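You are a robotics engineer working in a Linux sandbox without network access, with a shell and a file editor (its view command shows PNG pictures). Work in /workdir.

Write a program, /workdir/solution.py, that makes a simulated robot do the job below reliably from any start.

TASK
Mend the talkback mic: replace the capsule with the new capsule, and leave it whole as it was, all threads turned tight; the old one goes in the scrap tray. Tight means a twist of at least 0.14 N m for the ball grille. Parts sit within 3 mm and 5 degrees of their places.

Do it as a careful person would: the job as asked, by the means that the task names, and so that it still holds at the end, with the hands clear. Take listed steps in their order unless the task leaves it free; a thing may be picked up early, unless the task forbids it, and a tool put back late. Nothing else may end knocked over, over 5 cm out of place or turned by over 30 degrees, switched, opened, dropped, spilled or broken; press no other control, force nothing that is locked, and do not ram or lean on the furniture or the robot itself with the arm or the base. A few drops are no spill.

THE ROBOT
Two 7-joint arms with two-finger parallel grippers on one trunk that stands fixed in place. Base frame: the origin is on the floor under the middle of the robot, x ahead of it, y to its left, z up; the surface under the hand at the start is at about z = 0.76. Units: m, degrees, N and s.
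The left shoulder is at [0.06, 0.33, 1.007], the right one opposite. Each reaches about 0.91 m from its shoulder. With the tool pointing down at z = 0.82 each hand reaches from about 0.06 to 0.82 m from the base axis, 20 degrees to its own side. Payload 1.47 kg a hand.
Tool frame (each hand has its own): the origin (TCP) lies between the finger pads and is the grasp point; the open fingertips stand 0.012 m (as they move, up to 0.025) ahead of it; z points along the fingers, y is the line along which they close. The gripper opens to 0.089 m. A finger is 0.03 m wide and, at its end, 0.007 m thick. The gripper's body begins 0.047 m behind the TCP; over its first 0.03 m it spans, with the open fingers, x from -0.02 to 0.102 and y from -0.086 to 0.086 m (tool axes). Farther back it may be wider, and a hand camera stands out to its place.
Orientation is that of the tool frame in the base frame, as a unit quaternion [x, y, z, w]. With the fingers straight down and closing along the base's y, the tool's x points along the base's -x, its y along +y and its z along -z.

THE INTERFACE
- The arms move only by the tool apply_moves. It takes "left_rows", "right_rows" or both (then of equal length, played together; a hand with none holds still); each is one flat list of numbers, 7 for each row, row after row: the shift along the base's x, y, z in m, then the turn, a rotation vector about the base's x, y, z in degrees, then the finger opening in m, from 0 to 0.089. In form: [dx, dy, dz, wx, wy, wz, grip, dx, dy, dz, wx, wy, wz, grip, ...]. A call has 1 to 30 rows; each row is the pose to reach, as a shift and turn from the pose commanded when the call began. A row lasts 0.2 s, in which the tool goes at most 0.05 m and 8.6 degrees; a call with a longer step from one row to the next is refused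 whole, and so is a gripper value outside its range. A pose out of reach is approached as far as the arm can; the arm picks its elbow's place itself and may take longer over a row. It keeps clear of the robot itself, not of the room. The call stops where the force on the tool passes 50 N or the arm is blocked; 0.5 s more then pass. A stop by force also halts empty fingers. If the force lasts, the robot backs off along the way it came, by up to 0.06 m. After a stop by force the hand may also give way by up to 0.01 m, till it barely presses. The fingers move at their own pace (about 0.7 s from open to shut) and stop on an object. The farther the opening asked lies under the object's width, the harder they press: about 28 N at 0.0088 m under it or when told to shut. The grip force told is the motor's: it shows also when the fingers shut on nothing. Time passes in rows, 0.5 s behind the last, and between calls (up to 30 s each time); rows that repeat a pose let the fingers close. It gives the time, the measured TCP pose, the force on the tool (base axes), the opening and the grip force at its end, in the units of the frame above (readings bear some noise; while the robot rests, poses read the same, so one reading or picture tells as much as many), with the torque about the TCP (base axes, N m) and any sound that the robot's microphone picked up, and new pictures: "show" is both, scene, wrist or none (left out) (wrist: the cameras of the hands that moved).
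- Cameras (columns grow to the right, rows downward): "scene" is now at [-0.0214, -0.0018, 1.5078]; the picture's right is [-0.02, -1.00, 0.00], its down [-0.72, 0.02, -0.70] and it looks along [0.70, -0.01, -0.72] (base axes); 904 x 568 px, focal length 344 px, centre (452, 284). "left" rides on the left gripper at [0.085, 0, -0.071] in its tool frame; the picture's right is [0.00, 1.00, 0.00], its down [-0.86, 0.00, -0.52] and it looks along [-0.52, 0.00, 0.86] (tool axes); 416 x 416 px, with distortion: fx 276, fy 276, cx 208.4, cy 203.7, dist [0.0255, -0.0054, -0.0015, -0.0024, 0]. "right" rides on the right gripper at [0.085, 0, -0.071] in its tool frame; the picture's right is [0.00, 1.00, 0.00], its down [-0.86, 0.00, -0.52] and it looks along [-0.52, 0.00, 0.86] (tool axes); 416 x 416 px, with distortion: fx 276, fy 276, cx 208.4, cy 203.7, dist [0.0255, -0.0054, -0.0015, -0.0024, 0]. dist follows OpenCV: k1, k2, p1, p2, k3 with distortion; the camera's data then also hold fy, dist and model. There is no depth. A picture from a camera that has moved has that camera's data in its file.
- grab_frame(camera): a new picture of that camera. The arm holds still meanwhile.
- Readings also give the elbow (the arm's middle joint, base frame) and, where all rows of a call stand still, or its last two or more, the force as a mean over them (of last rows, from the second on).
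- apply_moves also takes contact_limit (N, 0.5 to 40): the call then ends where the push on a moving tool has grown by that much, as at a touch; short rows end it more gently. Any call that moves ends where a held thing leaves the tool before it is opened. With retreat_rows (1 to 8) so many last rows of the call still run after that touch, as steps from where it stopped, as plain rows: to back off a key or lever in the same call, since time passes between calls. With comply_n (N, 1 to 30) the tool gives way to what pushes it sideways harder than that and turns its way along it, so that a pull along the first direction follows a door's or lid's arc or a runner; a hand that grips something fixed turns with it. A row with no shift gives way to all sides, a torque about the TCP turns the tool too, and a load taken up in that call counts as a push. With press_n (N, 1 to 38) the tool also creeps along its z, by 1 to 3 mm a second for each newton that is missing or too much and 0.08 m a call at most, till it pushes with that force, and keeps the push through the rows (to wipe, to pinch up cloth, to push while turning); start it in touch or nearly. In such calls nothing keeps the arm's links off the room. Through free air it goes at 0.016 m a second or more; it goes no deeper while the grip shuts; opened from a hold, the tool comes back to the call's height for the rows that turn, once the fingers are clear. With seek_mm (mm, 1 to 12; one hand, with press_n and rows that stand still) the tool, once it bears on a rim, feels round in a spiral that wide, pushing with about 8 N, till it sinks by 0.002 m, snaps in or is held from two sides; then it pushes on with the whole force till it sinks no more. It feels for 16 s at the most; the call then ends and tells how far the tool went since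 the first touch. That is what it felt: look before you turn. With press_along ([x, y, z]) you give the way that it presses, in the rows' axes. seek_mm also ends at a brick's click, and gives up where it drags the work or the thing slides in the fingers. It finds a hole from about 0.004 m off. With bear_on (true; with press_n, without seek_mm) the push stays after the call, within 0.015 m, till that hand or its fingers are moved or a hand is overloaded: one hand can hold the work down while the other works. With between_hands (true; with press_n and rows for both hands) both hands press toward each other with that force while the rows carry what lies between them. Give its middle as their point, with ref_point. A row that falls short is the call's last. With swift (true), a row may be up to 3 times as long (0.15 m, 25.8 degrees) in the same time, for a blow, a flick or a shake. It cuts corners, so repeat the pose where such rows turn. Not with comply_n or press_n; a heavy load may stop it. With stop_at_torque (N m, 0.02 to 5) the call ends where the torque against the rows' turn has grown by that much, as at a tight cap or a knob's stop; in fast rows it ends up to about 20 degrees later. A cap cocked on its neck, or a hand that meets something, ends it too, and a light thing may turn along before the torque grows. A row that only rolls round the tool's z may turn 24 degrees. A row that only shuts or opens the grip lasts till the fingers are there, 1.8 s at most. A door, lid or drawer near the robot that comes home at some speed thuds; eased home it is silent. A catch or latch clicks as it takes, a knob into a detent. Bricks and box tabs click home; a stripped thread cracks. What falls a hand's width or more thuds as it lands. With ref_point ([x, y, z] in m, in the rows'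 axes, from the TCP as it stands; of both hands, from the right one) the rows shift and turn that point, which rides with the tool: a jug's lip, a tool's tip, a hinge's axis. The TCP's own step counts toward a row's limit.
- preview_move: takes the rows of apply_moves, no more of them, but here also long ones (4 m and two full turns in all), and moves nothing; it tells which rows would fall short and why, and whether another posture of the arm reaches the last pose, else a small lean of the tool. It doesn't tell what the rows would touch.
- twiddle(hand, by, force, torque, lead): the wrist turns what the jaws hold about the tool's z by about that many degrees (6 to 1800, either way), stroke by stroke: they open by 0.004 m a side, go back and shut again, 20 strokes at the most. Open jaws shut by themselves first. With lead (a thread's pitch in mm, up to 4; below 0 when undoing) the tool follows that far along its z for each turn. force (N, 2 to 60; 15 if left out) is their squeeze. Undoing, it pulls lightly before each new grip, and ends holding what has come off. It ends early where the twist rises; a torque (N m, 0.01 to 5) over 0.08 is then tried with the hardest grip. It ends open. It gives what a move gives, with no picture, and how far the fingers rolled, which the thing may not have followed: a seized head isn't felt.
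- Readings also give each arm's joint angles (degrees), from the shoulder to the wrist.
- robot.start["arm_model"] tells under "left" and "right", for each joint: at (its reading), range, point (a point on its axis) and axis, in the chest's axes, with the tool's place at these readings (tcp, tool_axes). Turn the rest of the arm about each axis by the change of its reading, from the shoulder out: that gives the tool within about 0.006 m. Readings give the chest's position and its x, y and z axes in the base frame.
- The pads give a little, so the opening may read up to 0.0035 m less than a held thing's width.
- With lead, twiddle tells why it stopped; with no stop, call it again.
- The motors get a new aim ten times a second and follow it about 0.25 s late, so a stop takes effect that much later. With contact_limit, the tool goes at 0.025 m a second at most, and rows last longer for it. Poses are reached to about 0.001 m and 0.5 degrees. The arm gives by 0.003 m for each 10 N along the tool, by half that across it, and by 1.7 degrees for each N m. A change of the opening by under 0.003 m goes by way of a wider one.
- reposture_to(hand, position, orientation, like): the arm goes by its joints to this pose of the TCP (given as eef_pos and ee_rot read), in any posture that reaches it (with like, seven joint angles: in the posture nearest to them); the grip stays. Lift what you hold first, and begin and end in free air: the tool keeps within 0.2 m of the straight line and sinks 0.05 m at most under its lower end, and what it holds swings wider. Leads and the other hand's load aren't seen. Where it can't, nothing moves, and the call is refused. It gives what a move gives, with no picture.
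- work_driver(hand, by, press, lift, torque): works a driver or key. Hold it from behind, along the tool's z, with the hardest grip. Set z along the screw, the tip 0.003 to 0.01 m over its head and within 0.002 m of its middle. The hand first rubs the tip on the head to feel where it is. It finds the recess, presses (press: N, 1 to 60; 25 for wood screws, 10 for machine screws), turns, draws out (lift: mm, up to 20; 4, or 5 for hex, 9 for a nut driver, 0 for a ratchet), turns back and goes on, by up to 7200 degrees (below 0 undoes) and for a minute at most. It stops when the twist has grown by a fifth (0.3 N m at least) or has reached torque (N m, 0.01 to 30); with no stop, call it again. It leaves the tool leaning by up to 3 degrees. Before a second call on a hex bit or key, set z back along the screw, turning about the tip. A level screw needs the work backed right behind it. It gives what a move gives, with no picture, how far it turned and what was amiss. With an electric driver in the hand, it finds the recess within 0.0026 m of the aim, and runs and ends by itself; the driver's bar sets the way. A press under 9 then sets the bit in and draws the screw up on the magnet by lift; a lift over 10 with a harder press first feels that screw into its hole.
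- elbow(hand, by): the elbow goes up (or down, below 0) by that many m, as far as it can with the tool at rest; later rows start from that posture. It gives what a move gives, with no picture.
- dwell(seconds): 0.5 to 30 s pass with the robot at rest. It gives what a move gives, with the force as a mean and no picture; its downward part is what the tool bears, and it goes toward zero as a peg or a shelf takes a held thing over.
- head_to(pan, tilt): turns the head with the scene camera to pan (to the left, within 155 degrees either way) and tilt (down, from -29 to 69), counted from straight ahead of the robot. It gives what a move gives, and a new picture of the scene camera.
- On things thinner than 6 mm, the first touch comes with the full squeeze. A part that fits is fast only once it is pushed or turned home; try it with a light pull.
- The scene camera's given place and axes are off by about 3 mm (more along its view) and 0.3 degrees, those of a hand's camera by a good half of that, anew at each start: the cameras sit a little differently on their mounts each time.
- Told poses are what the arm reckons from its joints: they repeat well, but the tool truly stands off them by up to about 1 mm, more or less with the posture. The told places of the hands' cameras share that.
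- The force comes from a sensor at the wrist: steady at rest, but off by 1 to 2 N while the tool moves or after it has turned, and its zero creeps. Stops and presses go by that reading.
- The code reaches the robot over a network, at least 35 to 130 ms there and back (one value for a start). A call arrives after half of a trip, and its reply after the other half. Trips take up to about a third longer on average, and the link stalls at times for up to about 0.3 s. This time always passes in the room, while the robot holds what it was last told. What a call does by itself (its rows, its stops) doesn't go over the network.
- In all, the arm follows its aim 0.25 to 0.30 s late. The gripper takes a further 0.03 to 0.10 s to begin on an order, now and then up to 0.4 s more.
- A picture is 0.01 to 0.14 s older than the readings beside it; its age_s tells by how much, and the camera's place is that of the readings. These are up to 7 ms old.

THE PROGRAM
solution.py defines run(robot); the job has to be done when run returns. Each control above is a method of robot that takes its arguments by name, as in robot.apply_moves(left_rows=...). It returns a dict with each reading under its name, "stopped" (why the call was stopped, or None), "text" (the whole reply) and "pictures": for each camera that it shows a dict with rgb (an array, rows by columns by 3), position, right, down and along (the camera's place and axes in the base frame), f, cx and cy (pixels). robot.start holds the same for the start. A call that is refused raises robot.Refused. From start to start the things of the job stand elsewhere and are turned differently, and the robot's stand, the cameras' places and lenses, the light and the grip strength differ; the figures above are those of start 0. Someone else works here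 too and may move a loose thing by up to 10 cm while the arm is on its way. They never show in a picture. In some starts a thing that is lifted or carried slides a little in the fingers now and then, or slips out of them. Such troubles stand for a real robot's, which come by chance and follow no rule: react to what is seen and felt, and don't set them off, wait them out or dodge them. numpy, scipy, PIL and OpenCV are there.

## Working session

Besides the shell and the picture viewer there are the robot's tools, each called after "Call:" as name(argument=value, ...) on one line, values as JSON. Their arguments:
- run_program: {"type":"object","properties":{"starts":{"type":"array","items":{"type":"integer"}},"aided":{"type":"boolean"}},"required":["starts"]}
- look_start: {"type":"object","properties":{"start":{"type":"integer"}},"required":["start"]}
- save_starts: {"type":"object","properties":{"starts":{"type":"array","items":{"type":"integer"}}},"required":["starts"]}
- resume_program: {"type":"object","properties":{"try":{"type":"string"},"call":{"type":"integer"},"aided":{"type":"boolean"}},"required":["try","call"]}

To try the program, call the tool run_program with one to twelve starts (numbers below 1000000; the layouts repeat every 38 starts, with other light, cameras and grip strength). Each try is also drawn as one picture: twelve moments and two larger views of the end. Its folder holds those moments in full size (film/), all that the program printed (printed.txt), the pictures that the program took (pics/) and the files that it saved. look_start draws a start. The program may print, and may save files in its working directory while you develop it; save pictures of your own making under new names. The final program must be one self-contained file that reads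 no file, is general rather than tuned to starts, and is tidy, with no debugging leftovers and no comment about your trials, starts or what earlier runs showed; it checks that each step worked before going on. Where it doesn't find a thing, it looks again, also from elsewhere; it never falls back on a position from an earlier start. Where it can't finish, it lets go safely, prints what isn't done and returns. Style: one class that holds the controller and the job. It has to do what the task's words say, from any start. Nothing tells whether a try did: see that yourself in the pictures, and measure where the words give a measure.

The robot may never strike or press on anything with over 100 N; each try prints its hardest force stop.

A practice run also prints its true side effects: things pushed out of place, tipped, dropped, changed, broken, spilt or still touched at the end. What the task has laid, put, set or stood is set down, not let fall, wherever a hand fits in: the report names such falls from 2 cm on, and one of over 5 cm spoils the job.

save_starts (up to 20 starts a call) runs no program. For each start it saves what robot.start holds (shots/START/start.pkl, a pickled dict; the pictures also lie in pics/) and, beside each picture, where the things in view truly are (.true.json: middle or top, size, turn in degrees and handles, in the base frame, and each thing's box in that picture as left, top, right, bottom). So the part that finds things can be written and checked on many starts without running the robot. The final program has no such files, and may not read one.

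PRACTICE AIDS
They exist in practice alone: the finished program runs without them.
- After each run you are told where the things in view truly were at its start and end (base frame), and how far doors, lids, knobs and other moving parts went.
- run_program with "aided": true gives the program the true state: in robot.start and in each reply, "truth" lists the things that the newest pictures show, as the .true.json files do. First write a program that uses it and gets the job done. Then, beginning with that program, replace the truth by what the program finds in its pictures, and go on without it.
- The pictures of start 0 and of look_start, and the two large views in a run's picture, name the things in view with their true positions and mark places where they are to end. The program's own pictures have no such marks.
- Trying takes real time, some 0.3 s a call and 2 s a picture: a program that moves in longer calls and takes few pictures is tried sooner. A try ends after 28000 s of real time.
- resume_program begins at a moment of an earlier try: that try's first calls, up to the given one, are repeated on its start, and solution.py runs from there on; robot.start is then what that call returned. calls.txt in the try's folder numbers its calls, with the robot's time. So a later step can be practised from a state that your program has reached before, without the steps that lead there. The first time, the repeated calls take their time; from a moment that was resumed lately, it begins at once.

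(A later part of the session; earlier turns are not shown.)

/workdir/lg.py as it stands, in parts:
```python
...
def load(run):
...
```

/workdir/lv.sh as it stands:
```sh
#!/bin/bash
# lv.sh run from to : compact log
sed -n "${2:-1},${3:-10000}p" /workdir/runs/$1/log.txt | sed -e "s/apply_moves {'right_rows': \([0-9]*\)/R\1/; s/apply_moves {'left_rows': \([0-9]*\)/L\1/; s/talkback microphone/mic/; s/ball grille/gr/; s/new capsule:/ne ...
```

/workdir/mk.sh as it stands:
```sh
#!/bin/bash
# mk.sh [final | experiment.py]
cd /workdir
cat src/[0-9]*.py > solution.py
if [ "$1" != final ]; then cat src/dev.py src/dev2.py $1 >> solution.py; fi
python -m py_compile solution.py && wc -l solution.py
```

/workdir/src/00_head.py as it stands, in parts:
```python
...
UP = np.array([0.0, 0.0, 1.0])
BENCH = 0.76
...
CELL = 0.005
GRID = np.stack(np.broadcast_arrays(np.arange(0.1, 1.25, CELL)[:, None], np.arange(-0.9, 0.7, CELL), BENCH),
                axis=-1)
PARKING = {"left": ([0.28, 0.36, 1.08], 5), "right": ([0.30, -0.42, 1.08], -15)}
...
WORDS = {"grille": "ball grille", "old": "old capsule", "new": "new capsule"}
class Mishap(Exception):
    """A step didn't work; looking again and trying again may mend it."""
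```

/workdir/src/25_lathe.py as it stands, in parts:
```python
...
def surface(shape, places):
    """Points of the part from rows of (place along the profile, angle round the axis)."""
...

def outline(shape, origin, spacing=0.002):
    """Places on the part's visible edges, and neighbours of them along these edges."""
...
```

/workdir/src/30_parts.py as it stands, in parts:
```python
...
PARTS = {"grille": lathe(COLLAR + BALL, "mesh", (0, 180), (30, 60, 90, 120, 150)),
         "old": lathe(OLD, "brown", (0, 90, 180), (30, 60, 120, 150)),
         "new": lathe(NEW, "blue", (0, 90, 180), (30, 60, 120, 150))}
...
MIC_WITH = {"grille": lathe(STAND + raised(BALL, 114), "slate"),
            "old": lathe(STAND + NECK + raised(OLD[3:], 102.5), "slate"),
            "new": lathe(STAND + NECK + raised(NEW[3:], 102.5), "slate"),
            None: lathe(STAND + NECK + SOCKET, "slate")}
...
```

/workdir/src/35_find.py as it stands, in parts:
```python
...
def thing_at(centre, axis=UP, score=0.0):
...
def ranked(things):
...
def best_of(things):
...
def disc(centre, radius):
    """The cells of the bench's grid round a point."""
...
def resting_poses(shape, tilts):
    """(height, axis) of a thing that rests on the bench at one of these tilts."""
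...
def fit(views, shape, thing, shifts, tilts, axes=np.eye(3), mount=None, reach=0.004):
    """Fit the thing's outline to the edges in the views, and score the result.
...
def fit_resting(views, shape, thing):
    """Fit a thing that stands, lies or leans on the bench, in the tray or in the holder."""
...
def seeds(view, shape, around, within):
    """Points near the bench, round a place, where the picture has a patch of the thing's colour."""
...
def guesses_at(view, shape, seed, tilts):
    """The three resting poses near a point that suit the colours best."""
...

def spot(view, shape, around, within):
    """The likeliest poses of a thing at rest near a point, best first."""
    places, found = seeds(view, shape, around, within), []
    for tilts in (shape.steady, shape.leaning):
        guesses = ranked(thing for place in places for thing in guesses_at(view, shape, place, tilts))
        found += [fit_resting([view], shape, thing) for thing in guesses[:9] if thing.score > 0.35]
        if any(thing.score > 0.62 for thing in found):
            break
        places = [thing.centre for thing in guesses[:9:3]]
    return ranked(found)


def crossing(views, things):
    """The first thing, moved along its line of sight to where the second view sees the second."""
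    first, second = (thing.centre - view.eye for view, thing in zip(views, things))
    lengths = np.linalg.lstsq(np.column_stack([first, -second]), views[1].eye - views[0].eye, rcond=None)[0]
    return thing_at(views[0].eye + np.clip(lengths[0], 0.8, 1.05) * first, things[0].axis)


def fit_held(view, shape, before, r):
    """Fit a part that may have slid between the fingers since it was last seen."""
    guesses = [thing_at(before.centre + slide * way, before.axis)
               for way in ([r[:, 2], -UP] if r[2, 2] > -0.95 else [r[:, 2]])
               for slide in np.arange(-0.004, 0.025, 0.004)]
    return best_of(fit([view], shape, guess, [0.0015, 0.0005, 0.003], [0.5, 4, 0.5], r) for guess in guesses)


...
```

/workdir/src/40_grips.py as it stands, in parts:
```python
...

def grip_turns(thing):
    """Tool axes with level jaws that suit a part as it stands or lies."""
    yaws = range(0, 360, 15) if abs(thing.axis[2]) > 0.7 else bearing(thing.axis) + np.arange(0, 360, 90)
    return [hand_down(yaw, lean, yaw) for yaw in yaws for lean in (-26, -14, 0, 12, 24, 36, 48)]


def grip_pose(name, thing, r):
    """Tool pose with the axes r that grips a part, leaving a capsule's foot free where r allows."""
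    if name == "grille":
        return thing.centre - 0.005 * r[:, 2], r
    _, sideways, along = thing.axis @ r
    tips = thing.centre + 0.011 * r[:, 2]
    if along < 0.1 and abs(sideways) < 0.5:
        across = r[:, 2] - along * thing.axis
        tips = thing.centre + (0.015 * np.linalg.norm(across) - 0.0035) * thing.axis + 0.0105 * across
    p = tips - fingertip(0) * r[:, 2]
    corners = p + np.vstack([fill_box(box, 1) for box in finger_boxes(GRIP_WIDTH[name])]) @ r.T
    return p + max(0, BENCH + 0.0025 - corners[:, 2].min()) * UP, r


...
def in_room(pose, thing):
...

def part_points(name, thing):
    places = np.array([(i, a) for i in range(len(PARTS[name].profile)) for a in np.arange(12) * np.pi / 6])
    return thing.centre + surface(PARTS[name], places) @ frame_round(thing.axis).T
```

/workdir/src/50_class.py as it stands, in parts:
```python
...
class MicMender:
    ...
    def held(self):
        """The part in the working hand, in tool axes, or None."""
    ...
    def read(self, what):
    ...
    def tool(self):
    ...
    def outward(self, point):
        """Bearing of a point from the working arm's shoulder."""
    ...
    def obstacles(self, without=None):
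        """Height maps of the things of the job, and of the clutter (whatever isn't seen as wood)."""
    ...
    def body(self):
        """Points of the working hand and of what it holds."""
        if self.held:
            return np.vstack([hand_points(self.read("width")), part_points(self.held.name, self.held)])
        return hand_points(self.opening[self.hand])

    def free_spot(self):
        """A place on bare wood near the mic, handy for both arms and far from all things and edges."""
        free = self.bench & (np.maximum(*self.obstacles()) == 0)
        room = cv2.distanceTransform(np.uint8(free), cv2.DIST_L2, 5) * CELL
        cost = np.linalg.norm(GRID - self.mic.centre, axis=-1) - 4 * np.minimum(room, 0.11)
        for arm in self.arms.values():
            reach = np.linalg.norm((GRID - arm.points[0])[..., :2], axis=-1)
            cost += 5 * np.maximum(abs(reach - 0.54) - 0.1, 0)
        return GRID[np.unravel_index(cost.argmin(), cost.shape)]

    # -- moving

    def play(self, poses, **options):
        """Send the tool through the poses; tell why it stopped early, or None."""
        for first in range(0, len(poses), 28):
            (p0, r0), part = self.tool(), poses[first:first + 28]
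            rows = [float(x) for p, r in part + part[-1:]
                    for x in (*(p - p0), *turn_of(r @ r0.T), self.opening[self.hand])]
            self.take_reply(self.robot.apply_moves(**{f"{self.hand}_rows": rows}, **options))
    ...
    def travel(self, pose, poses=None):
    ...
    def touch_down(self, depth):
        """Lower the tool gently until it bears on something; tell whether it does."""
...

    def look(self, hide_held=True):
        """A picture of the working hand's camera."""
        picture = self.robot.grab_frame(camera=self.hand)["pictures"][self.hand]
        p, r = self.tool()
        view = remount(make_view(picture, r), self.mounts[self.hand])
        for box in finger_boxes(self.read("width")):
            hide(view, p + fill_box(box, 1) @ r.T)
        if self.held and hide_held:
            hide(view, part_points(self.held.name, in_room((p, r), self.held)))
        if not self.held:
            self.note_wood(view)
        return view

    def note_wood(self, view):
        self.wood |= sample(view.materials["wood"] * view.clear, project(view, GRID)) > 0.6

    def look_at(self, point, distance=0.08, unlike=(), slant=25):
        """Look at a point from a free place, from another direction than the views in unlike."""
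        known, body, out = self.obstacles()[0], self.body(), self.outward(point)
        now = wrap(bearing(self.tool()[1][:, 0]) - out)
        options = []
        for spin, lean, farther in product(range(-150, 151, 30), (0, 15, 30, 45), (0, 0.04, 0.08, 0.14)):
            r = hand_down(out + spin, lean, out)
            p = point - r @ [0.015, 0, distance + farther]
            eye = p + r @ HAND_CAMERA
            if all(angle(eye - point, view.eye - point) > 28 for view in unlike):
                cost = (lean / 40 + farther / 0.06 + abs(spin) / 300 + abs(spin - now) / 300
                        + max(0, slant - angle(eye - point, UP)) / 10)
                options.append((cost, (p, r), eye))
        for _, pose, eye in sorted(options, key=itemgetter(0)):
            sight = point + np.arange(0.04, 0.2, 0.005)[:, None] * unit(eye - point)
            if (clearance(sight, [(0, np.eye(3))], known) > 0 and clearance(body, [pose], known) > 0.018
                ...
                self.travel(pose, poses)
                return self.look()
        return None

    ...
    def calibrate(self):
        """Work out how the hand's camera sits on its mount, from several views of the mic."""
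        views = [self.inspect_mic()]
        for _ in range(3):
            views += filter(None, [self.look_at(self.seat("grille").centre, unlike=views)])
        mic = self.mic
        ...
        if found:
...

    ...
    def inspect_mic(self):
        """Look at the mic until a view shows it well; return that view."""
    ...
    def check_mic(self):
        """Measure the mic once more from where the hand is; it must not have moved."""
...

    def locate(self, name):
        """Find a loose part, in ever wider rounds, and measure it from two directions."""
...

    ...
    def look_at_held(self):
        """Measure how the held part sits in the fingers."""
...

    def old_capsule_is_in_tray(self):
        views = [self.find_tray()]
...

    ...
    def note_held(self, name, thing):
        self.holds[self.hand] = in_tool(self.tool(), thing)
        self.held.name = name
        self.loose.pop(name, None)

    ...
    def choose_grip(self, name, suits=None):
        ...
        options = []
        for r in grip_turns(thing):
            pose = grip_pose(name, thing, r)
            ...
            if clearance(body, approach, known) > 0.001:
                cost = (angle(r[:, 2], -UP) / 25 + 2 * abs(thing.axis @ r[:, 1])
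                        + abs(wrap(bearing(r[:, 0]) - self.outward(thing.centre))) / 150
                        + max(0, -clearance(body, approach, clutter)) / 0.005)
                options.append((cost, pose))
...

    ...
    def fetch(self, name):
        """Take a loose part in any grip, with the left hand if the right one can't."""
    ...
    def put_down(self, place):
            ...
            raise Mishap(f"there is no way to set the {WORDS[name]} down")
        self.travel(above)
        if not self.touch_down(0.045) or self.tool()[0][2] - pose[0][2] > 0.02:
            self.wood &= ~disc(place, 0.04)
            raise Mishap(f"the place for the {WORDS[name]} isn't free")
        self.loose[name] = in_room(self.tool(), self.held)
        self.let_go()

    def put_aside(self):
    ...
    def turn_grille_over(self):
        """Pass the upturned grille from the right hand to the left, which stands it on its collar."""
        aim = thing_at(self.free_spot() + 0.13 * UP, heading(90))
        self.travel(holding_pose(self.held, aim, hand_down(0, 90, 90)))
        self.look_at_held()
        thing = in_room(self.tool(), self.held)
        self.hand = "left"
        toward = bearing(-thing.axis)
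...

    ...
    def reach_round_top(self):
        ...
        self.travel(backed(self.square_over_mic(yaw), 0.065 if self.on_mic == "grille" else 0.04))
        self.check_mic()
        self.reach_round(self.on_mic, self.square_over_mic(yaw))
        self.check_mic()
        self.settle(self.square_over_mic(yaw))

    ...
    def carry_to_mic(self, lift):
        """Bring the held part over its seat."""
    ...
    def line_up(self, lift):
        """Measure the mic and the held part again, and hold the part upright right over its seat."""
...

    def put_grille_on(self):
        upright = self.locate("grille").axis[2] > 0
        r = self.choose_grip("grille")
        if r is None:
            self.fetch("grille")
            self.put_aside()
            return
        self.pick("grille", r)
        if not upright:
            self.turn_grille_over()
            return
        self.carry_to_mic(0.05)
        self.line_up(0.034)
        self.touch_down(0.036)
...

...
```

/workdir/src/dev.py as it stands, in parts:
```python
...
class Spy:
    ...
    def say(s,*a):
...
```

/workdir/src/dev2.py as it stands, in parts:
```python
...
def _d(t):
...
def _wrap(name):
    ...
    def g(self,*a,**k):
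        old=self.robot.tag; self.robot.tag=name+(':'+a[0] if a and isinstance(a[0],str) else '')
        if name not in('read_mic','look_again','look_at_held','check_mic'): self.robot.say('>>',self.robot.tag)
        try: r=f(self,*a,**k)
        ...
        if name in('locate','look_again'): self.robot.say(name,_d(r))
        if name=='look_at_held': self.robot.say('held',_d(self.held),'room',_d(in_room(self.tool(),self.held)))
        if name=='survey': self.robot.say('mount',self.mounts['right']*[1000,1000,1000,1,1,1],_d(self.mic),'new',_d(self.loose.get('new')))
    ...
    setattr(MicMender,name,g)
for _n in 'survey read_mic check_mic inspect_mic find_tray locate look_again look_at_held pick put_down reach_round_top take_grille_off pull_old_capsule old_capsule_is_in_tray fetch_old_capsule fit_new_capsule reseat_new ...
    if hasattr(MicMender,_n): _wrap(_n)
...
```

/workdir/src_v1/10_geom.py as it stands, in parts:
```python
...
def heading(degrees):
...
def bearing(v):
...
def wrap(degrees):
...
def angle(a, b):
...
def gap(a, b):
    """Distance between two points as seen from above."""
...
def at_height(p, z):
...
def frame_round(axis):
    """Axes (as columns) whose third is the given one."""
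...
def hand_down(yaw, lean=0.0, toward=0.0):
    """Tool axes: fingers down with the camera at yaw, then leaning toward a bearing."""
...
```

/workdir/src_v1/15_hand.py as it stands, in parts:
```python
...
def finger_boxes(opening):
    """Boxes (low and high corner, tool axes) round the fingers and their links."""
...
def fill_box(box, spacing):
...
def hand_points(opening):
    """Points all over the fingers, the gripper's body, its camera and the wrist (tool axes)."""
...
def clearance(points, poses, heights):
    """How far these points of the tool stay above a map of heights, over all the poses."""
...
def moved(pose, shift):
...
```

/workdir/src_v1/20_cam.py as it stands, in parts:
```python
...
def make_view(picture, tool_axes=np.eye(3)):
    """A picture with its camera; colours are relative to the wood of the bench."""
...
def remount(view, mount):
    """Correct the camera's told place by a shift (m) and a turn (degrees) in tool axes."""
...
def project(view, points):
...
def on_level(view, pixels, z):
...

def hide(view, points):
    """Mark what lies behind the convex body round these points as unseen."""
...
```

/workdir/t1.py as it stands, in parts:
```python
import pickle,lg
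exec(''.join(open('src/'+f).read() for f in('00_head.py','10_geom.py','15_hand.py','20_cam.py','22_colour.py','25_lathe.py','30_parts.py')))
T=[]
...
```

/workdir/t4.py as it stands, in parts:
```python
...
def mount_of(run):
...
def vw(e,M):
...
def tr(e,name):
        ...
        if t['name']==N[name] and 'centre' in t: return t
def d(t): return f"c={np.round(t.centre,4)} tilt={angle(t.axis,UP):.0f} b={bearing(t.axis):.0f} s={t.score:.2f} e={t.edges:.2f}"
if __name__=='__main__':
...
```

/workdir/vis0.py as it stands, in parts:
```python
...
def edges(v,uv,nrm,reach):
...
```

View /workdir/v/a.png

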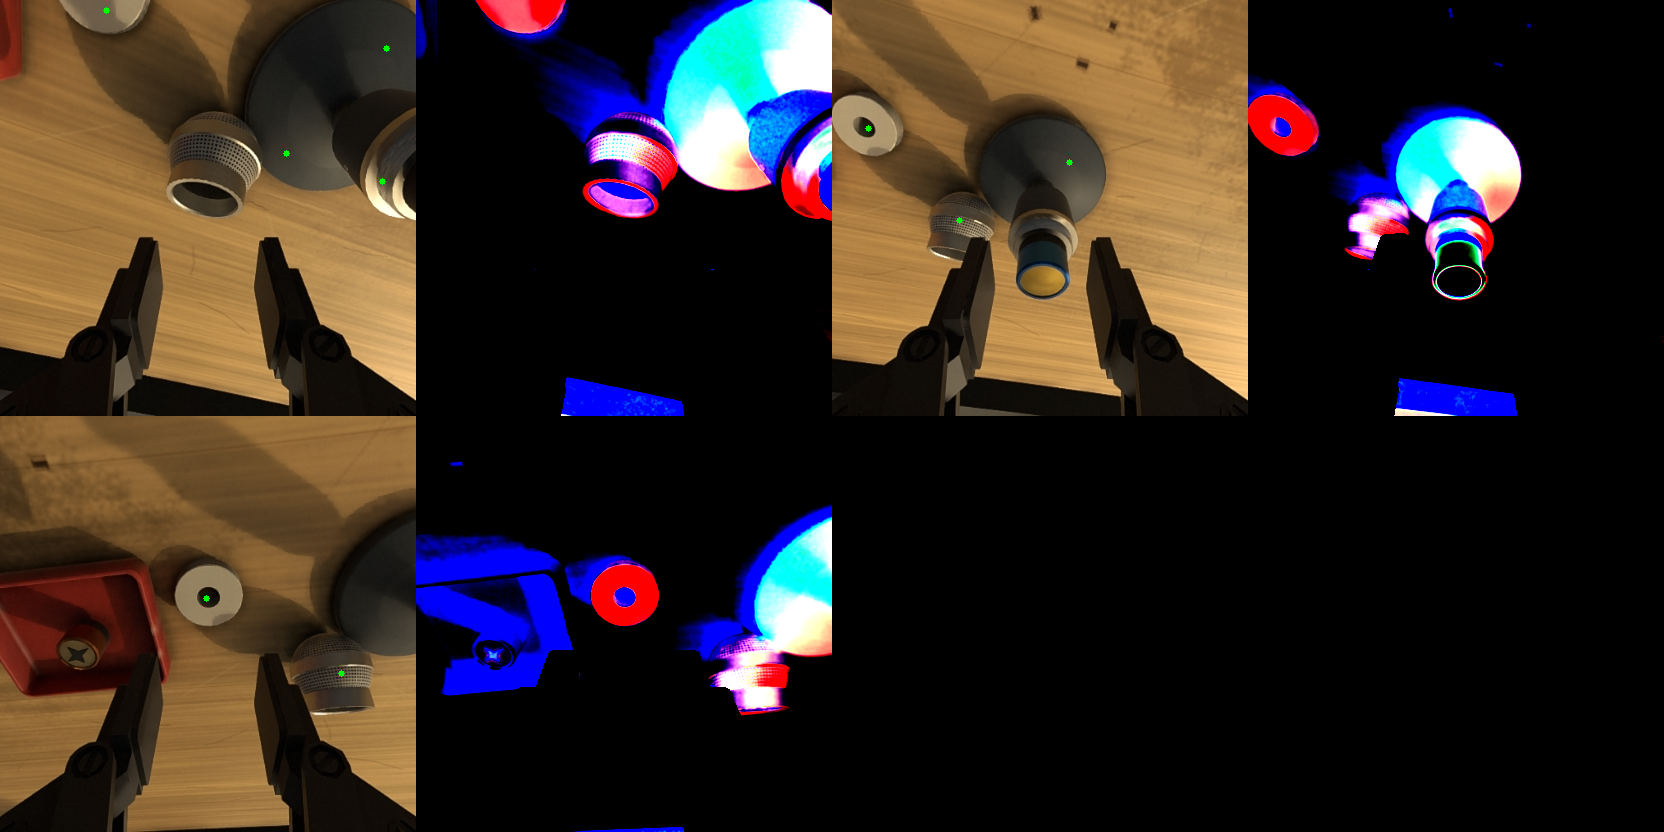

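```bash
cd /workdir && cat > ed.py <<'EOF'
def sub(f,a,b,n=1):
    f='/workdir/src/'+f if '/' not in f else f
    s=open(f).read(); assert s.count(a)>=1,(f,a); assert n==0 or s.count(a)==n,(f,a,s.count(a)); open(f,'w').write(s.replace(a,b))
def between(f,a,b,new):
    f='/workdir/src/'+f if '/' not in f else f
    s=open(f).read(); i=s.index(a); j=s.index(b,i+1) if b else len(s); open(f,'w').write(s[:i]+new+s[j:])
C='50_class.py'
EOF
python - <<'EOF'
from ed import *
between('20_cam.py','def hide(',None,'''def cover(view, points):
    """The pixels of the convex body round these points, with a small border."""
    hull = cv2.convexHull(np.int32(np.clip(project(view, points), -2000, 2000)))
    mask = cv2.fillConvexPoly(np.zeros(view.clear.shape, np.uint8), hull, 1)
    return cv2.polylines(mask, [hull], True, 1, 7) > 0


def hide(view, points):
    view.clear[cover(view, points)] = 0

''')
between('35_find.py','def spot(','def crossing(','''def spot(view, shape, around, within):
    """The likeliest poses of a thing at rest near a point, best first."""
    places, found = seeds(view, shape, around, within), []
    for tilts in filter(None, (shape.steady, shape.leaning)):
        groups = sorted((guesses_at(view, shape, place, tilts) for place in places),
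                        key=lambda group: -group[0].score)[:4]
        found += [fit_resting([view], shape, thing) for group in groups for thing in group if thing.score > 0.35]
        if any(thing.score > 0.62 for thing in found):
            break
        places = [group[0].centre for group in groups]
    return ranked(found)


''')
sub('35_find.py','def fit_held(','''def pin_down(views, shape, sightings):
    """The pose that suits all the views best, starting from what each of them suggests."""
    guesses = [thing for things in sightings for thing in things[:3]]
    if len(views) > 1 and all(sightings):
        guesses.append(crossing(views, [things[0] for things in sightings]))
    best = best_of(fit_resting(views, shape, guess) for guess in guesses)
    if best.score > 0.62:
        return best
    return best_of([best] + [fit_resting(views, shape, thing_at(best.centre, axis))
                             for _, axis in resting_poses(shape, shape.steady + shape.leaning)])


def fit_held(''')
between('40_grips.py','def part_points(',None,'''def part_points(shape, thing):
    places = np.array(list(product(range(len(shape.profile)), np.arange(16) * np.pi / 8)))
    return thing.centre + surface(shape, places) @ frame_round(thing.axis).T

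''')
between('40_grips.py','def grip_turns(','def grip_pose(','''def grip_turns(name, thing):
    """(cost, tool axes) of grips with level jaws: across the part's axis, or on a capsule's ends."""
    grips = []
    for yaw, lean in product(bearing(thing.axis) + np.arange(0, 360, 15), (-26, -14, 0, 12, 24, 36, 48)):
        r = hand_down(yaw, lean, yaw)
        _, askew, along = thing.axis @ r
        if abs(askew) < 0.45:
            upturned = name == "grille" and along > -0.3
            grips.append((abs(lean) / 25 + 5 * abs(askew) + 4 * upturned, r))
        elif abs(askew) > 0.98 and name != "grille":
            grips.append((abs(lean) / 25 + 2, r))
    return grips


''')
sub(C,'part_points(self.held.name, self.held)])','part_points(PARTS[self.held.name], self.held)])')
sub(C,'''        if self.held:
            return np.vstack([hand_points(self.read("width")), part_points(PARTS[self.held.name], self.held)])
''','''        if self.held:
            part = part_points(PARTS[self.held.name], self.held)
            return np.vstack([hand_points(self.read("width")), part])
''')
between(C,'    def free_spot(','    # -- moving','''    def free_spot(self, hands=()):
        """A place on bare wood near the mic and within easy reach, far from all things and edges."""
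        free = self.bench & (np.maximum(*self.obstacles()) == 0)
        room, inland = (cv2.distanceTransform(np.uint8(area), cv2.DIST_L2, 5) * CELL
                        for area in (free, self.bench))
        cost = (np.linalg.norm(GRID - self.mic.centre, axis=-1)
                - 5 * np.minimum(room, 0.085) - np.minimum(inland, 0.25))
        for hand in {"right", self.hand, *hands}:
            reach = np.linalg.norm((GRID - self.arms[hand].points[0])[..., :2], axis=-1)
            cost += 5 * np.maximum(abs(reach - 0.54) - 0.1, 0)
        return GRID[np.unravel_index(cost.argmin(), cost.shape)]

''')
between(C,'    def look(','    def note_wood(','''    def look(self):
        """A picture of the working hand's camera, which also tells how a held part sits."""
        picture = self.robot.grab_frame(camera=self.hand)["pictures"][self.hand]
        p, r = self.tool()
        view = remount(make_view(picture, r), self.mounts[self.hand])
        for box in finger_boxes(self.read("width")):
            hide(view, p + fill_box(box, 1) @ r.T)
        if self.held:
            shape = PARTS[self.held.name]
            thing = fit_held(view, shape, in_room((p, r), self.held), r)
            if thing.edges > 0.6:
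                self.note_held(self.held.name, thing)
            self.held.seen = thing.edges > 0.6
            hide(view, part_points(shape, in_room((p, r), self.held)))
        else:
            self.note_wood(view)
        return view

    def discount_mic(self, view, name):
        """Keep the mic in a view from being taken for a part, or from spoiling its outline."""
        points = part_points(MIC_WITH[self.on_mic], self.mic)
        low = points[:, 2] < BENCH + 0.03
        hide(view, points[~low])
        if name == "grille":
            hide(view, points[low])
        view.materials["ground"][cover(view, points[low])] = 1
        return view

''')
sub(C,'np.arange(0.04, 0.2, 0.005)','np.arange(0.055, 0.2, 0.005)')
between(C,'    def locate(','    def old_capsule_is_in_tray(','''    def look_for(self, name, point, **options):
        """No view or one view of a place where a loose part may be."""
        view = self.look_at(point, **options)
        return [self.discount_mic(view, name)] if view else []

    def locate(self, name):
        """Find a loose part, in ever wider rounds, and measure it from two directions."""
        shape, last = PARTS[name], at_height(self.loose.get(name, self.mic).centre, BENCH + 0.015)
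        places = [last] + [last + radius * heading(a) for radius, step in ((0.16, 72), (0.34, 36))
                           for a in range(0, 360, step)]
        places = [place for place in places if self.bench[disc(place, 0.02)].any()]
        leads, tried = [self.loose[name]] if name in self.loose else [], []
        for _ in range(32):
            leads = [lead for lead in ranked(leads)
                     if sum(gap(lead.centre, point) < 0.02 for point in tried) < 1 + (lead.score > 0.45)]
            if leads:
                point = leads.pop(0).centre
                tried.append(point)
                views = self.look_for(name, point)
                sightings = [spot(view, shape, point, 0.04) for view in views]
                if any(thing.score > 0.3 for things in sightings for thing in things):
                    views += self.look_for(name, sightings[0][0].centre, unlike=views)
                    sightings += [spot(view, shape, sightings[0][0].centre, 0.03) for view in views[1:]]
                    if (thing := pin_down(views, shape, sightings)).score > 0.47:
                        self.loose[name] = thing
                        return thing
            elif places:
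                point = places.pop(0)
                views = self.look_for(name, point, distance=0.2, slant=0)
            else:
                break
            leads += [thing for view in views[-1:] for thing in spot(view, shape, point, 0.25)
                      if thing.score > 0.33 and self.bench[disc(thing.centre, 0.01)].any()]
        raise Mishap(f"the {WORDS[name]} isn't in sight")

    def look_again(self, name):
        """Measure a loose part once more from where the hand is; it must not have moved."""
        before, view = self.loose[name], self.discount_mic(self.look(), name)
        thing = fit([view], PARTS[name], before, [0.002, 0.002, 0.0003], [0.5, 0.5, 5])
        if thing.score < 0.35 or gap(thing.centre, before.centre) > 0.005:
            raise Mishap(f"the {WORDS[name]} has moved")
        self.loose[name] = thing
        return thing

''')
sub(C,'''        self.held.name = name
''','''        self.held.name, self.held.seen = name, False
''')
sub(C,'''        for r in grip_turns(thing):''','''        for cost, r in grip_turns(name, thing):''')
sub(C,'''                cost = (angle(r[:, 2], -UP) / 25 + 2 * abs(thing.axis @ r[:, 1])
                        + abs(wrap(bearing(r[:, 0]) - self.outward(thing.centre))) / 150
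                        + max(0, -clearance(body, approach, clutter)) / 0.005)''','''                cost += (abs(wrap(bearing(r[:, 0]) - self.outward(thing.centre))) / 150
                         + max(0, -clearance(body, approach, clutter)) / 0.005)''')
sub(C,'''        self.travel(above)
        if not self.touch_down(0.045) or self.tool()[0][2] - pose[0][2] > 0.02:
            self.wood''','''        self.travel(above)
        self.look()
        touched = self.touch_down(0.047)
        if not touched or clearance(self.body(), [self.tool()], 0 * heights) > 0.012 + place[2] - BENCH:
            self.wood''')
sub(C,'aim = thing_at(self.free_spot() + 0.13 * UP, heading(90))','aim = thing_at(self.free_spot(["left"]) + 0.13 * UP, heading(90))')
sub(C,'''        self.inspect_mic()
        self.look_at_held()
''','''        self.inspect_mic()
''')
sub(C,'''        self.check_mic()
        self.look_at_held()
''','''        self.check_mic()
        if not self.held.seen:
            raise Mishap(f"the {WORDS[self.held.name]} sits oddly in the fingers")
''')
sub(C,'''0.008)
        self.look_at_held()
''','''0.008)
''')
sub(C,'self.look_at_held()','self.look()')
between(C,'    def put_grille_on(','        self.line_up(0.034)','''    def put_grille_on(self):
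        self.locate("grille")
        self.fetch("grille")
        if self.hand == "left":
            self.put_aside()
            return
        if self.held.axis[2] > -0.3:
            self.turn_grille_over()
            return
        self.carry_to_mic(0.055)
''')
sub('dev2.py',"'look_at_held','check_mic')","'look','check_mic')")
sub('dev2.py',"if name=='look_at_held': self.robot.say('held',_d(self.held),","if name=='look' and self.held: self.robot.say('held',self.held.seen,_d(self.held),")
sub('dev2.py',"look_again look_at_held","look_again look")
sub('dev2.py',"old=self.robot.tag; self.robot.tag=name+(':'+a[0] if a and isinstance(a[0],str) else '')","old=self.robot.tag; self.robot.tag=old if name=='look' else name+(':'+a[0] if a and isinstance(a[0],str) else '')")
sub('dev2.py',"""    return 'None' if t is None else f"c={np.round(t.centre,4)} a={np.round(t.axis,3)} s={t.score:.2f} e={t.edges:.2f}\"""","""    return 'None' if t is None else f"c={np.round(t.centre,4).tolist()} a={np.round(t.axis,2).tolist()}"+(f" s={t.score:.2f} e={t.edges:.2f}" if t.score else '')""")
EOF
sed -i 's/; v.rgb=e\[.pic.\]\[.rgb.\]/; v.rgb=e["pic"]["rgb"]/' t4.py
cat >> t4.py <<'EOF'
EOF
cat > t6.py <<'EOF'
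from t4 import *
import pickle,itertools
def disc_mic(view,name,mic,on):
    points = part_points(MIC_WITH[on], mic); low = points[:, 2] < BENCH + 0.03
    hide(view, points[~low])
    if name == "grille": hide(view, points[low])
    view.materials["ground"][cover(view, points[low])] = 1
    return view
if __name__=='__main__':
    run='018_start8'; L=load(run); M=mount_of(run); S=pickle.load(open(f'runs/{run}/state.pkl','rb')); sh=PARTS['grille']
    V={}
    for i in (28,29,30,36,37,40,41,42,43,44):
        v=disc_mic(vw(L[i],M)[0],'grille',S['mic'],'new'); t0=time.time(); f=spot(v,sh,on_level(v,v.middle,0.78),0.25); V[i]=v
        print(i,' | '.join(d(x) for x in f[:2]),f'{time.time()-t0:.1f}s')
    c=np.array([0.588,-0.124,0.786])
    for a,b in((29,41),(29,43),(41,44),(43,44)):
        t0=time.time(); vs=[V[a],V[b]]; print(a,b,d(pin_down(vs,sh,[spot(v,sh,c,0.04) for v in vs])),time.time()-t0)
    for run,ix,name in (('018_start8',[8],'grille'),('018_start15',[28,29,30],'grille'),('017_start3',[6,25,26,27],'grille'),('017_start3',[17,18,19],'new')):
        L=load(run); M=mount_of(run)
        for i in ix:
            v,pose=vw(L[i],M); t0=time.time(); t=fit_held(v,PARTS[name],in_room(pose,thing_at([0,0,0.005 if name=='grille' else 0.021],-UP)),pose[1])
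            print(run,i,tr(L[i],name)['centre'],tr(L[i],name)['tilt'],d(t),f'{time.time()-t0:.1f}s')
EOF
python t6.py; ./mk.sh
```

```text
28 c=[ 0.5888 -0.1247  0.7861] tilt=146 b=-2 s=0.75 e=0.89 | c=[ 0.5888 -0.1247  0.7865] tilt=146 b=-1 s=0.75 e=0.88 0.7s
29 c=[ 0.5885 -0.1237  0.7867] tilt=146 b=-0 s=0.74 e=0.94 | c=[ 0.5778 -0.1274  0.7801] tilt=1 b=-139 s=0.35 e=0.54 0.7s
30 c=[ 0.5902 -0.1244  0.7851] tilt=143 b=0 s=0.65 e=0.89 | c=[ 0.6488 -0.0364  0.7902] tilt=94 b=-88 s=0.38 e=0.60 0.6s
36 c=[ 0.842  -0.2718  0.785 ] tilt=124 b=69 s=0.31 e=0.52 | c=[ 0.8394 -0.2718  0.7856] tilt=179 b=-47 s=0.25 e=0.48 0.5s
37 c=[ 0.6598 -0.0472  0.7817] tilt=0 b=-158 s=0.35 e=0.58 | c=[ 0.8128 -0.0399  0.7863] tilt=116 b=-180 s=0.28 e=0.44 1.7s
40 c=[0.8197 0.0744 0.795 ] tilt=31 b=126 s=0.35 e=0.45 | c=[ 0.6552 -0.0448  0.7861] tilt=1 b=159 s=0.35 e=0.49 1.9s
41 c=[ 0.5893 -0.1241  0.7832] tilt=1 b=-75 s=0.50 e=0.63 | c=[ 0.5756 -0.1242  0.7825] tilt=178 b=-123 s=0.35 e=0.43 0.8s
42 c=[ 0.5883 -0.1235  0.7865] tilt=146 b=-1 s=0.74 e=0.93 | c=[ 0.578  -0.1265  0.7818] tilt=1 b=-162 s=0.33 e=0.50 0.8s
43 c=[ 0.5882 -0.1237  0.7875] tilt=147 b=-0 s=0.81 e=0.93 | c=[ 0.5812 -0.1201  0.7843] tilt=2 b=15 s=0.49 e=0.72 0.8s
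44 c=[ 0.5876 -0.1232  0.7863] tilt=1 b=-143 s=0.34 e=0.41 | c=[ 0.5786 -0.1307  0.7806] tilt=88 b=-150 s=0.29 e=0.38 0.7s
29 41 c=[ 0.5885 -0.1239  0.7854] tilt=145 b=-0 s=0.63 e=0.85 1.1811511516571045
29 43 c=[ 0.5883 -0.1235  0.7868] tilt=146 b=-0 s=0.78 e=0.93 1.1897315979003906
41 44 c=[ 0.5892 -0.124   0.786 ] tilt=144 b=-0 s=0.52 e=0.78 3.2290966510772705
43 44 c=[ 0.5884 -0.1234  0.7863] tilt=146 b=-1 s=0.65 e=0.86 1.0120048522949219
018_start8 8 [0.634, -0.179, 0.927] 0 c=[ 0.634  -0.1794  0.9274] tilt=1 b=66 s=0.56 e=0.83 0.2s
018_start15 28 [0.671, -0.037, 0.92] 0 c=[ 0.6715 -0.0368  0.9194] tilt=1 b=-137 s=0.57 e=0.89 0.2s
018_start15 29 [0.671, -0.037, 0.92] 0 c=[ 0.6714 -0.0368  0.9195] tilt=1 b=-135 s=0.59 e=0.90 0.2s
018_start15 30 [0.684, -0.031, 0.905] 1 c=[ 0.6846 -0.0306  0.9046] tilt=0 b=38 s=0.57 e=0.90 0.2s
017_start3 6 [0.586, -0.08, 0.927] 0 c=[ 0.5835 -0.0808  0.9279] tilt=3 b=-148 s=0.46 e=0.70 0.2s
017_start3 25 [0.571, -0.088, 0.94] 1 c=[ 0.5726 -0.0883  0.9409] tilt=0 b=-149 s=0.49 e=0.93 0.2s
017_start3 26 [0.571, -0.088, 0.94] 1 c=[ 0.5725 -0.0883  0.9407] tilt=0 b=-147 s=0.48 e=0.92 0.2s
017_start3 27 [0.583, -0.082, 0.923] 4 c=[ 0.5846 -0.0817  0.9234] tilt=4 b=-148 s=0.53 e=0.90 0.2s
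017_start3 17 [0.573, -0.087, 0.924] 1 c=[ 0.5742 -0.0875  0.9252] tilt=2 b=15 s=0.83 e=0.98 0.1s
017_start3 18 [0.573, -0.087, 0.924] 1 c=[ 0.5743 -0.0875  0.9251] tilt=2 b=15 s=0.82 e=0.99 0.1s
017_start3 19 [0.584, -0.08, 0.886] 2 c=[ 0.5855 -0.0806  0.8872] tilt=1 b=86 s=0.62 e=0.91 0.1s
1513 solution.py
```

```bash
cd /workdir && cat > mkexp.py <<'EOF'
import sys,pickle,zlib,base64,subprocess
# mkexp.py run 'python body'
S=pickle.load(open(f'runs/{sys.argv[1]}/state.pkl','rb'))
S={k:S[k] for k in('arms','mounts','wood','bench','mic','tray','surveyed') if k in S}
blob=base64.b64encode(zlib.compress(pickle.dumps(S))).decode()
body=open(sys.argv[2]).read() if sys.argv[2].endswith('.py') else sys.argv[2]
open('exp.py','w').write(f'''
def experiment(m):
    import zlib,base64
    vars(m).update(_pickle.loads(zlib.decompress(base64.b64decode("{blob}"))))
    for h in PARKING: m.opening[h]=0 if m.now[h+"_gripper_force"]>5 else float(m.now[h+"_width"])
    say=m.robot.say
'''+''.join('    '+l+'\n' for l in body.split('\n')))
subprocess.run(['./mk.sh','exp.py'])
EOF
./lv.sh 018_start8 120 137 170; python mkexp.py 018_start8 'm.on_mic="new"; m.snapped=m.swapped=m.scrapped=True; m.loose["grille"]=thing_at([0.475,-0.15,0.78])
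m.mend()'
```

```text
 held c=[-0.0003 0.0004 0.0198] a=[ 0.009 -0.008 -1. ] s=0.00 e=0.00 room c=[ 0.6357 -0.1802 0.8879] a=[-0.002 0.009 1. ] s=0.00 e=0.00
#79 R2} t=229.1 p=[0.6358,-0.1797,0.9082] F=[0.2,-0.4,-0.2] T=[0.06,0.03,0.0] w=0.0261 J=[-1,28,19,91,-10,62,6] 
#80 R3} t=230.2 p=[0.6358,-0.1796,0.8963] F=[-0.3,0.2,-0.2] T=[-0.02,-0.05,0.0] w=0.0261 J=[-1,29,19,92,-10,61,6] 
#81 R6,'contact_limit': 4} t=231.8 p=[0.6357,-0.1792,0.8893] F=[-0.3,-0.3,0.7] T=[0.02,0.05,0.0] w=0.0261 J=[-1,29,19,92,-10,60,6] ['touch 5
#82 dwell {'seconds': 0.6} t=232.9 p=[0.6356,-0.1792,0.8892] F=[-0.15,-0.22,0.43] T=[0.01,0.09,0.0] w=0.0261 J=[-1,29,19,92,-10,60,6] 
 >> push_home
#83 R5,'seek_mm': 5,'press_n': 12,'press_along': [0,0,-1]} t=235.0 p=[0.6358,-0.179,0.8831] F=[-2.66,-0.81,5.53] T=[0.0,-0.06,-0.03] w=0.0261 J=[0,30,18,92,-10,60,6] ['th
#84 dwell {'seconds': 0.6} t=236.2 p=[0.6357,-0.179,0.8831] F=[-0.24,0.01,0.24] T=[0.0,-0.06,-0.03] w=0.0261 J=[0,30,18,92,-10,60,6] 
 pushed True 0.0008
#85 R4} t=237.8 p=[0.6357,-0.1791,0.8831] F=[-0.24,-0.28,0.0] T=[0.04,-0.05,0.0] w=0.0415 J=[0,30,18,92,-10,60,6] 
#86 R4} t=239.1 p=[0.6356,-0.1796,0.938] F=[0.4,-0.1,-0.2] T=[0.01,0.06,0.01] w=0.0415 J=[0,27,19,87,-9,68,5] 
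 >> next_step
 >> inspect_mic
#87 R2} t=240.2 p=[0.6216,-0.1837,0.9448] F=[0.0,-0.1,-0.6] T=[0.01,0.0,0.01] w=0.0415 J=[-1,23,19,92,-8,66,5] 
#88 pic 23 right inspect_mic new:[0.634,-0.18,0.863]/153.0/0 gr:[0.587,-0.124,0.786]/150.0/147 mic:[0.634,-0.18,0.808]/-89.0/0
 mic True c=[ 0.6352 -0.1798 0.7604] a=[0. 0. 1.] s=0.84 e=0.96 new c=[ 0.6354 -0.1798 0.8637] a=[ 0.009 -0.002 1. ] s=0.77 e=0.98
 >> put_grille_on
 >> locate:grille
1521 solution.py
```

Call:
resume_program(try="018_start8", call=87, aided=true)

```text
start 8: the program ran to its end; ended at 397 s after 79 calls; force stops 0; side effects: none; picture: runs/019_start8/film.png
truly, at the start (base frame, m): new capsule middle [0.571, -0.319, 0.775], turned 138.0 degrees; ball grille middle [0.635, -0.18, 0.874], turned -90.0 degrees; scrap tray top [0.625, 0.045, 0.764], turned -88.0 degrees; talkback microphone middle [0.635, -0.18, 0.808], turned -90.0 degrees
truly, at the end (base frame, m): new capsule middle [0.634, -0.18, 0.863], turned 153.0 degrees; ball grille middle [0.587, -0.124, 0.786], turned 150.0 degrees; capsule middle [0.624, 0.038, 0.779], turned -71.0 degrees; scrap tray top [0.625, 0.045, 0.764], turned -88.0 degrees
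truly, parts that move: left spring contact slides from 0 (shut) to 5 (open) mm: -0 at the start, -0 to -0 on the way, -0 at the end; heat knob turns from 0 (shut) to 270 (open) degrees: 0 at the start, 0 to 0 on the way, 0 at the end; soldering station switch turns from -12 (shut) to 12 (open) degrees: -12 at the start, -12 to -12 on the way, -12 at the end; tool drawer slides from 0 (shut) to 320 (open) mm: 0 at the start, 0 to 0 on the way, 0 at the end; lead drawer slides from 0 (shut) to 320 (open) mm: 0 at the start, 0 to 0 on the way, 0 at the end; right spring contact slides from 0 (shut) to 5 (open) mm: -0 at the start, -0 to -0 on the way, -0 at the end
Setback: the ball grille has moved.
Setback: the ball grille has moved.
Setback: the ball grille has moved.
Setback: the ball grille has moved.
Setback: the ball grille has moved.
Not done: the ball grille isn't screwed tight over it.
```

```bash
cd /workdir && ls && ls runs && wc -l src/*.py && ./lv.sh 019_start8 0 200 200 | head -80
```

```text
__pycache__
base.py
col.py
e1.py
e10.py
e11.py
e2.py
e3.py
e4.py
e5.py
e6.py
e7.py
e8.py
e9.py
ed.py
exp.py
geo.py
geo2.pkl
geo2.py
kin.py
lg.py
lib.py
lv.sh
mk.sh
mkexp.py
mont.py
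ov.py
pics
runs
shots
show.py
solution.py
src
src_v1
start0
t1.py
t2.py
t3.py
t4.py
t5.py
t6.py
tab.py
v
vis0.py
002_start1
004_start8
005_start8
006_start8
007_start8
008_start8
009_start8
010_start7
011_start8
012_start8
013_start8
014_start3
015_start8
016_start0
016_start1
016_start11
016_start15
016_start21
016_start27
016_start35
016_start36
016_start37
016_start9
017_start3
018_start15
018_start8
019_start8
   27 src/00_head.py
  127 src/10_geom.py
   43 src/15_hand.py
   72 src/20_cam.py
   28 src/22_colour.py
   73 src/25_lathe.py
   30 src/30_parts.py
  252 src/35_find.py
   52 src/40_grips.py
  744 src/50_class.py
   32 src/dev.py
   33 src/dev2.py
   38 src/x1.py
 1551 totalsed: -e expression #1, char 6: invalid usage of line address 0
```

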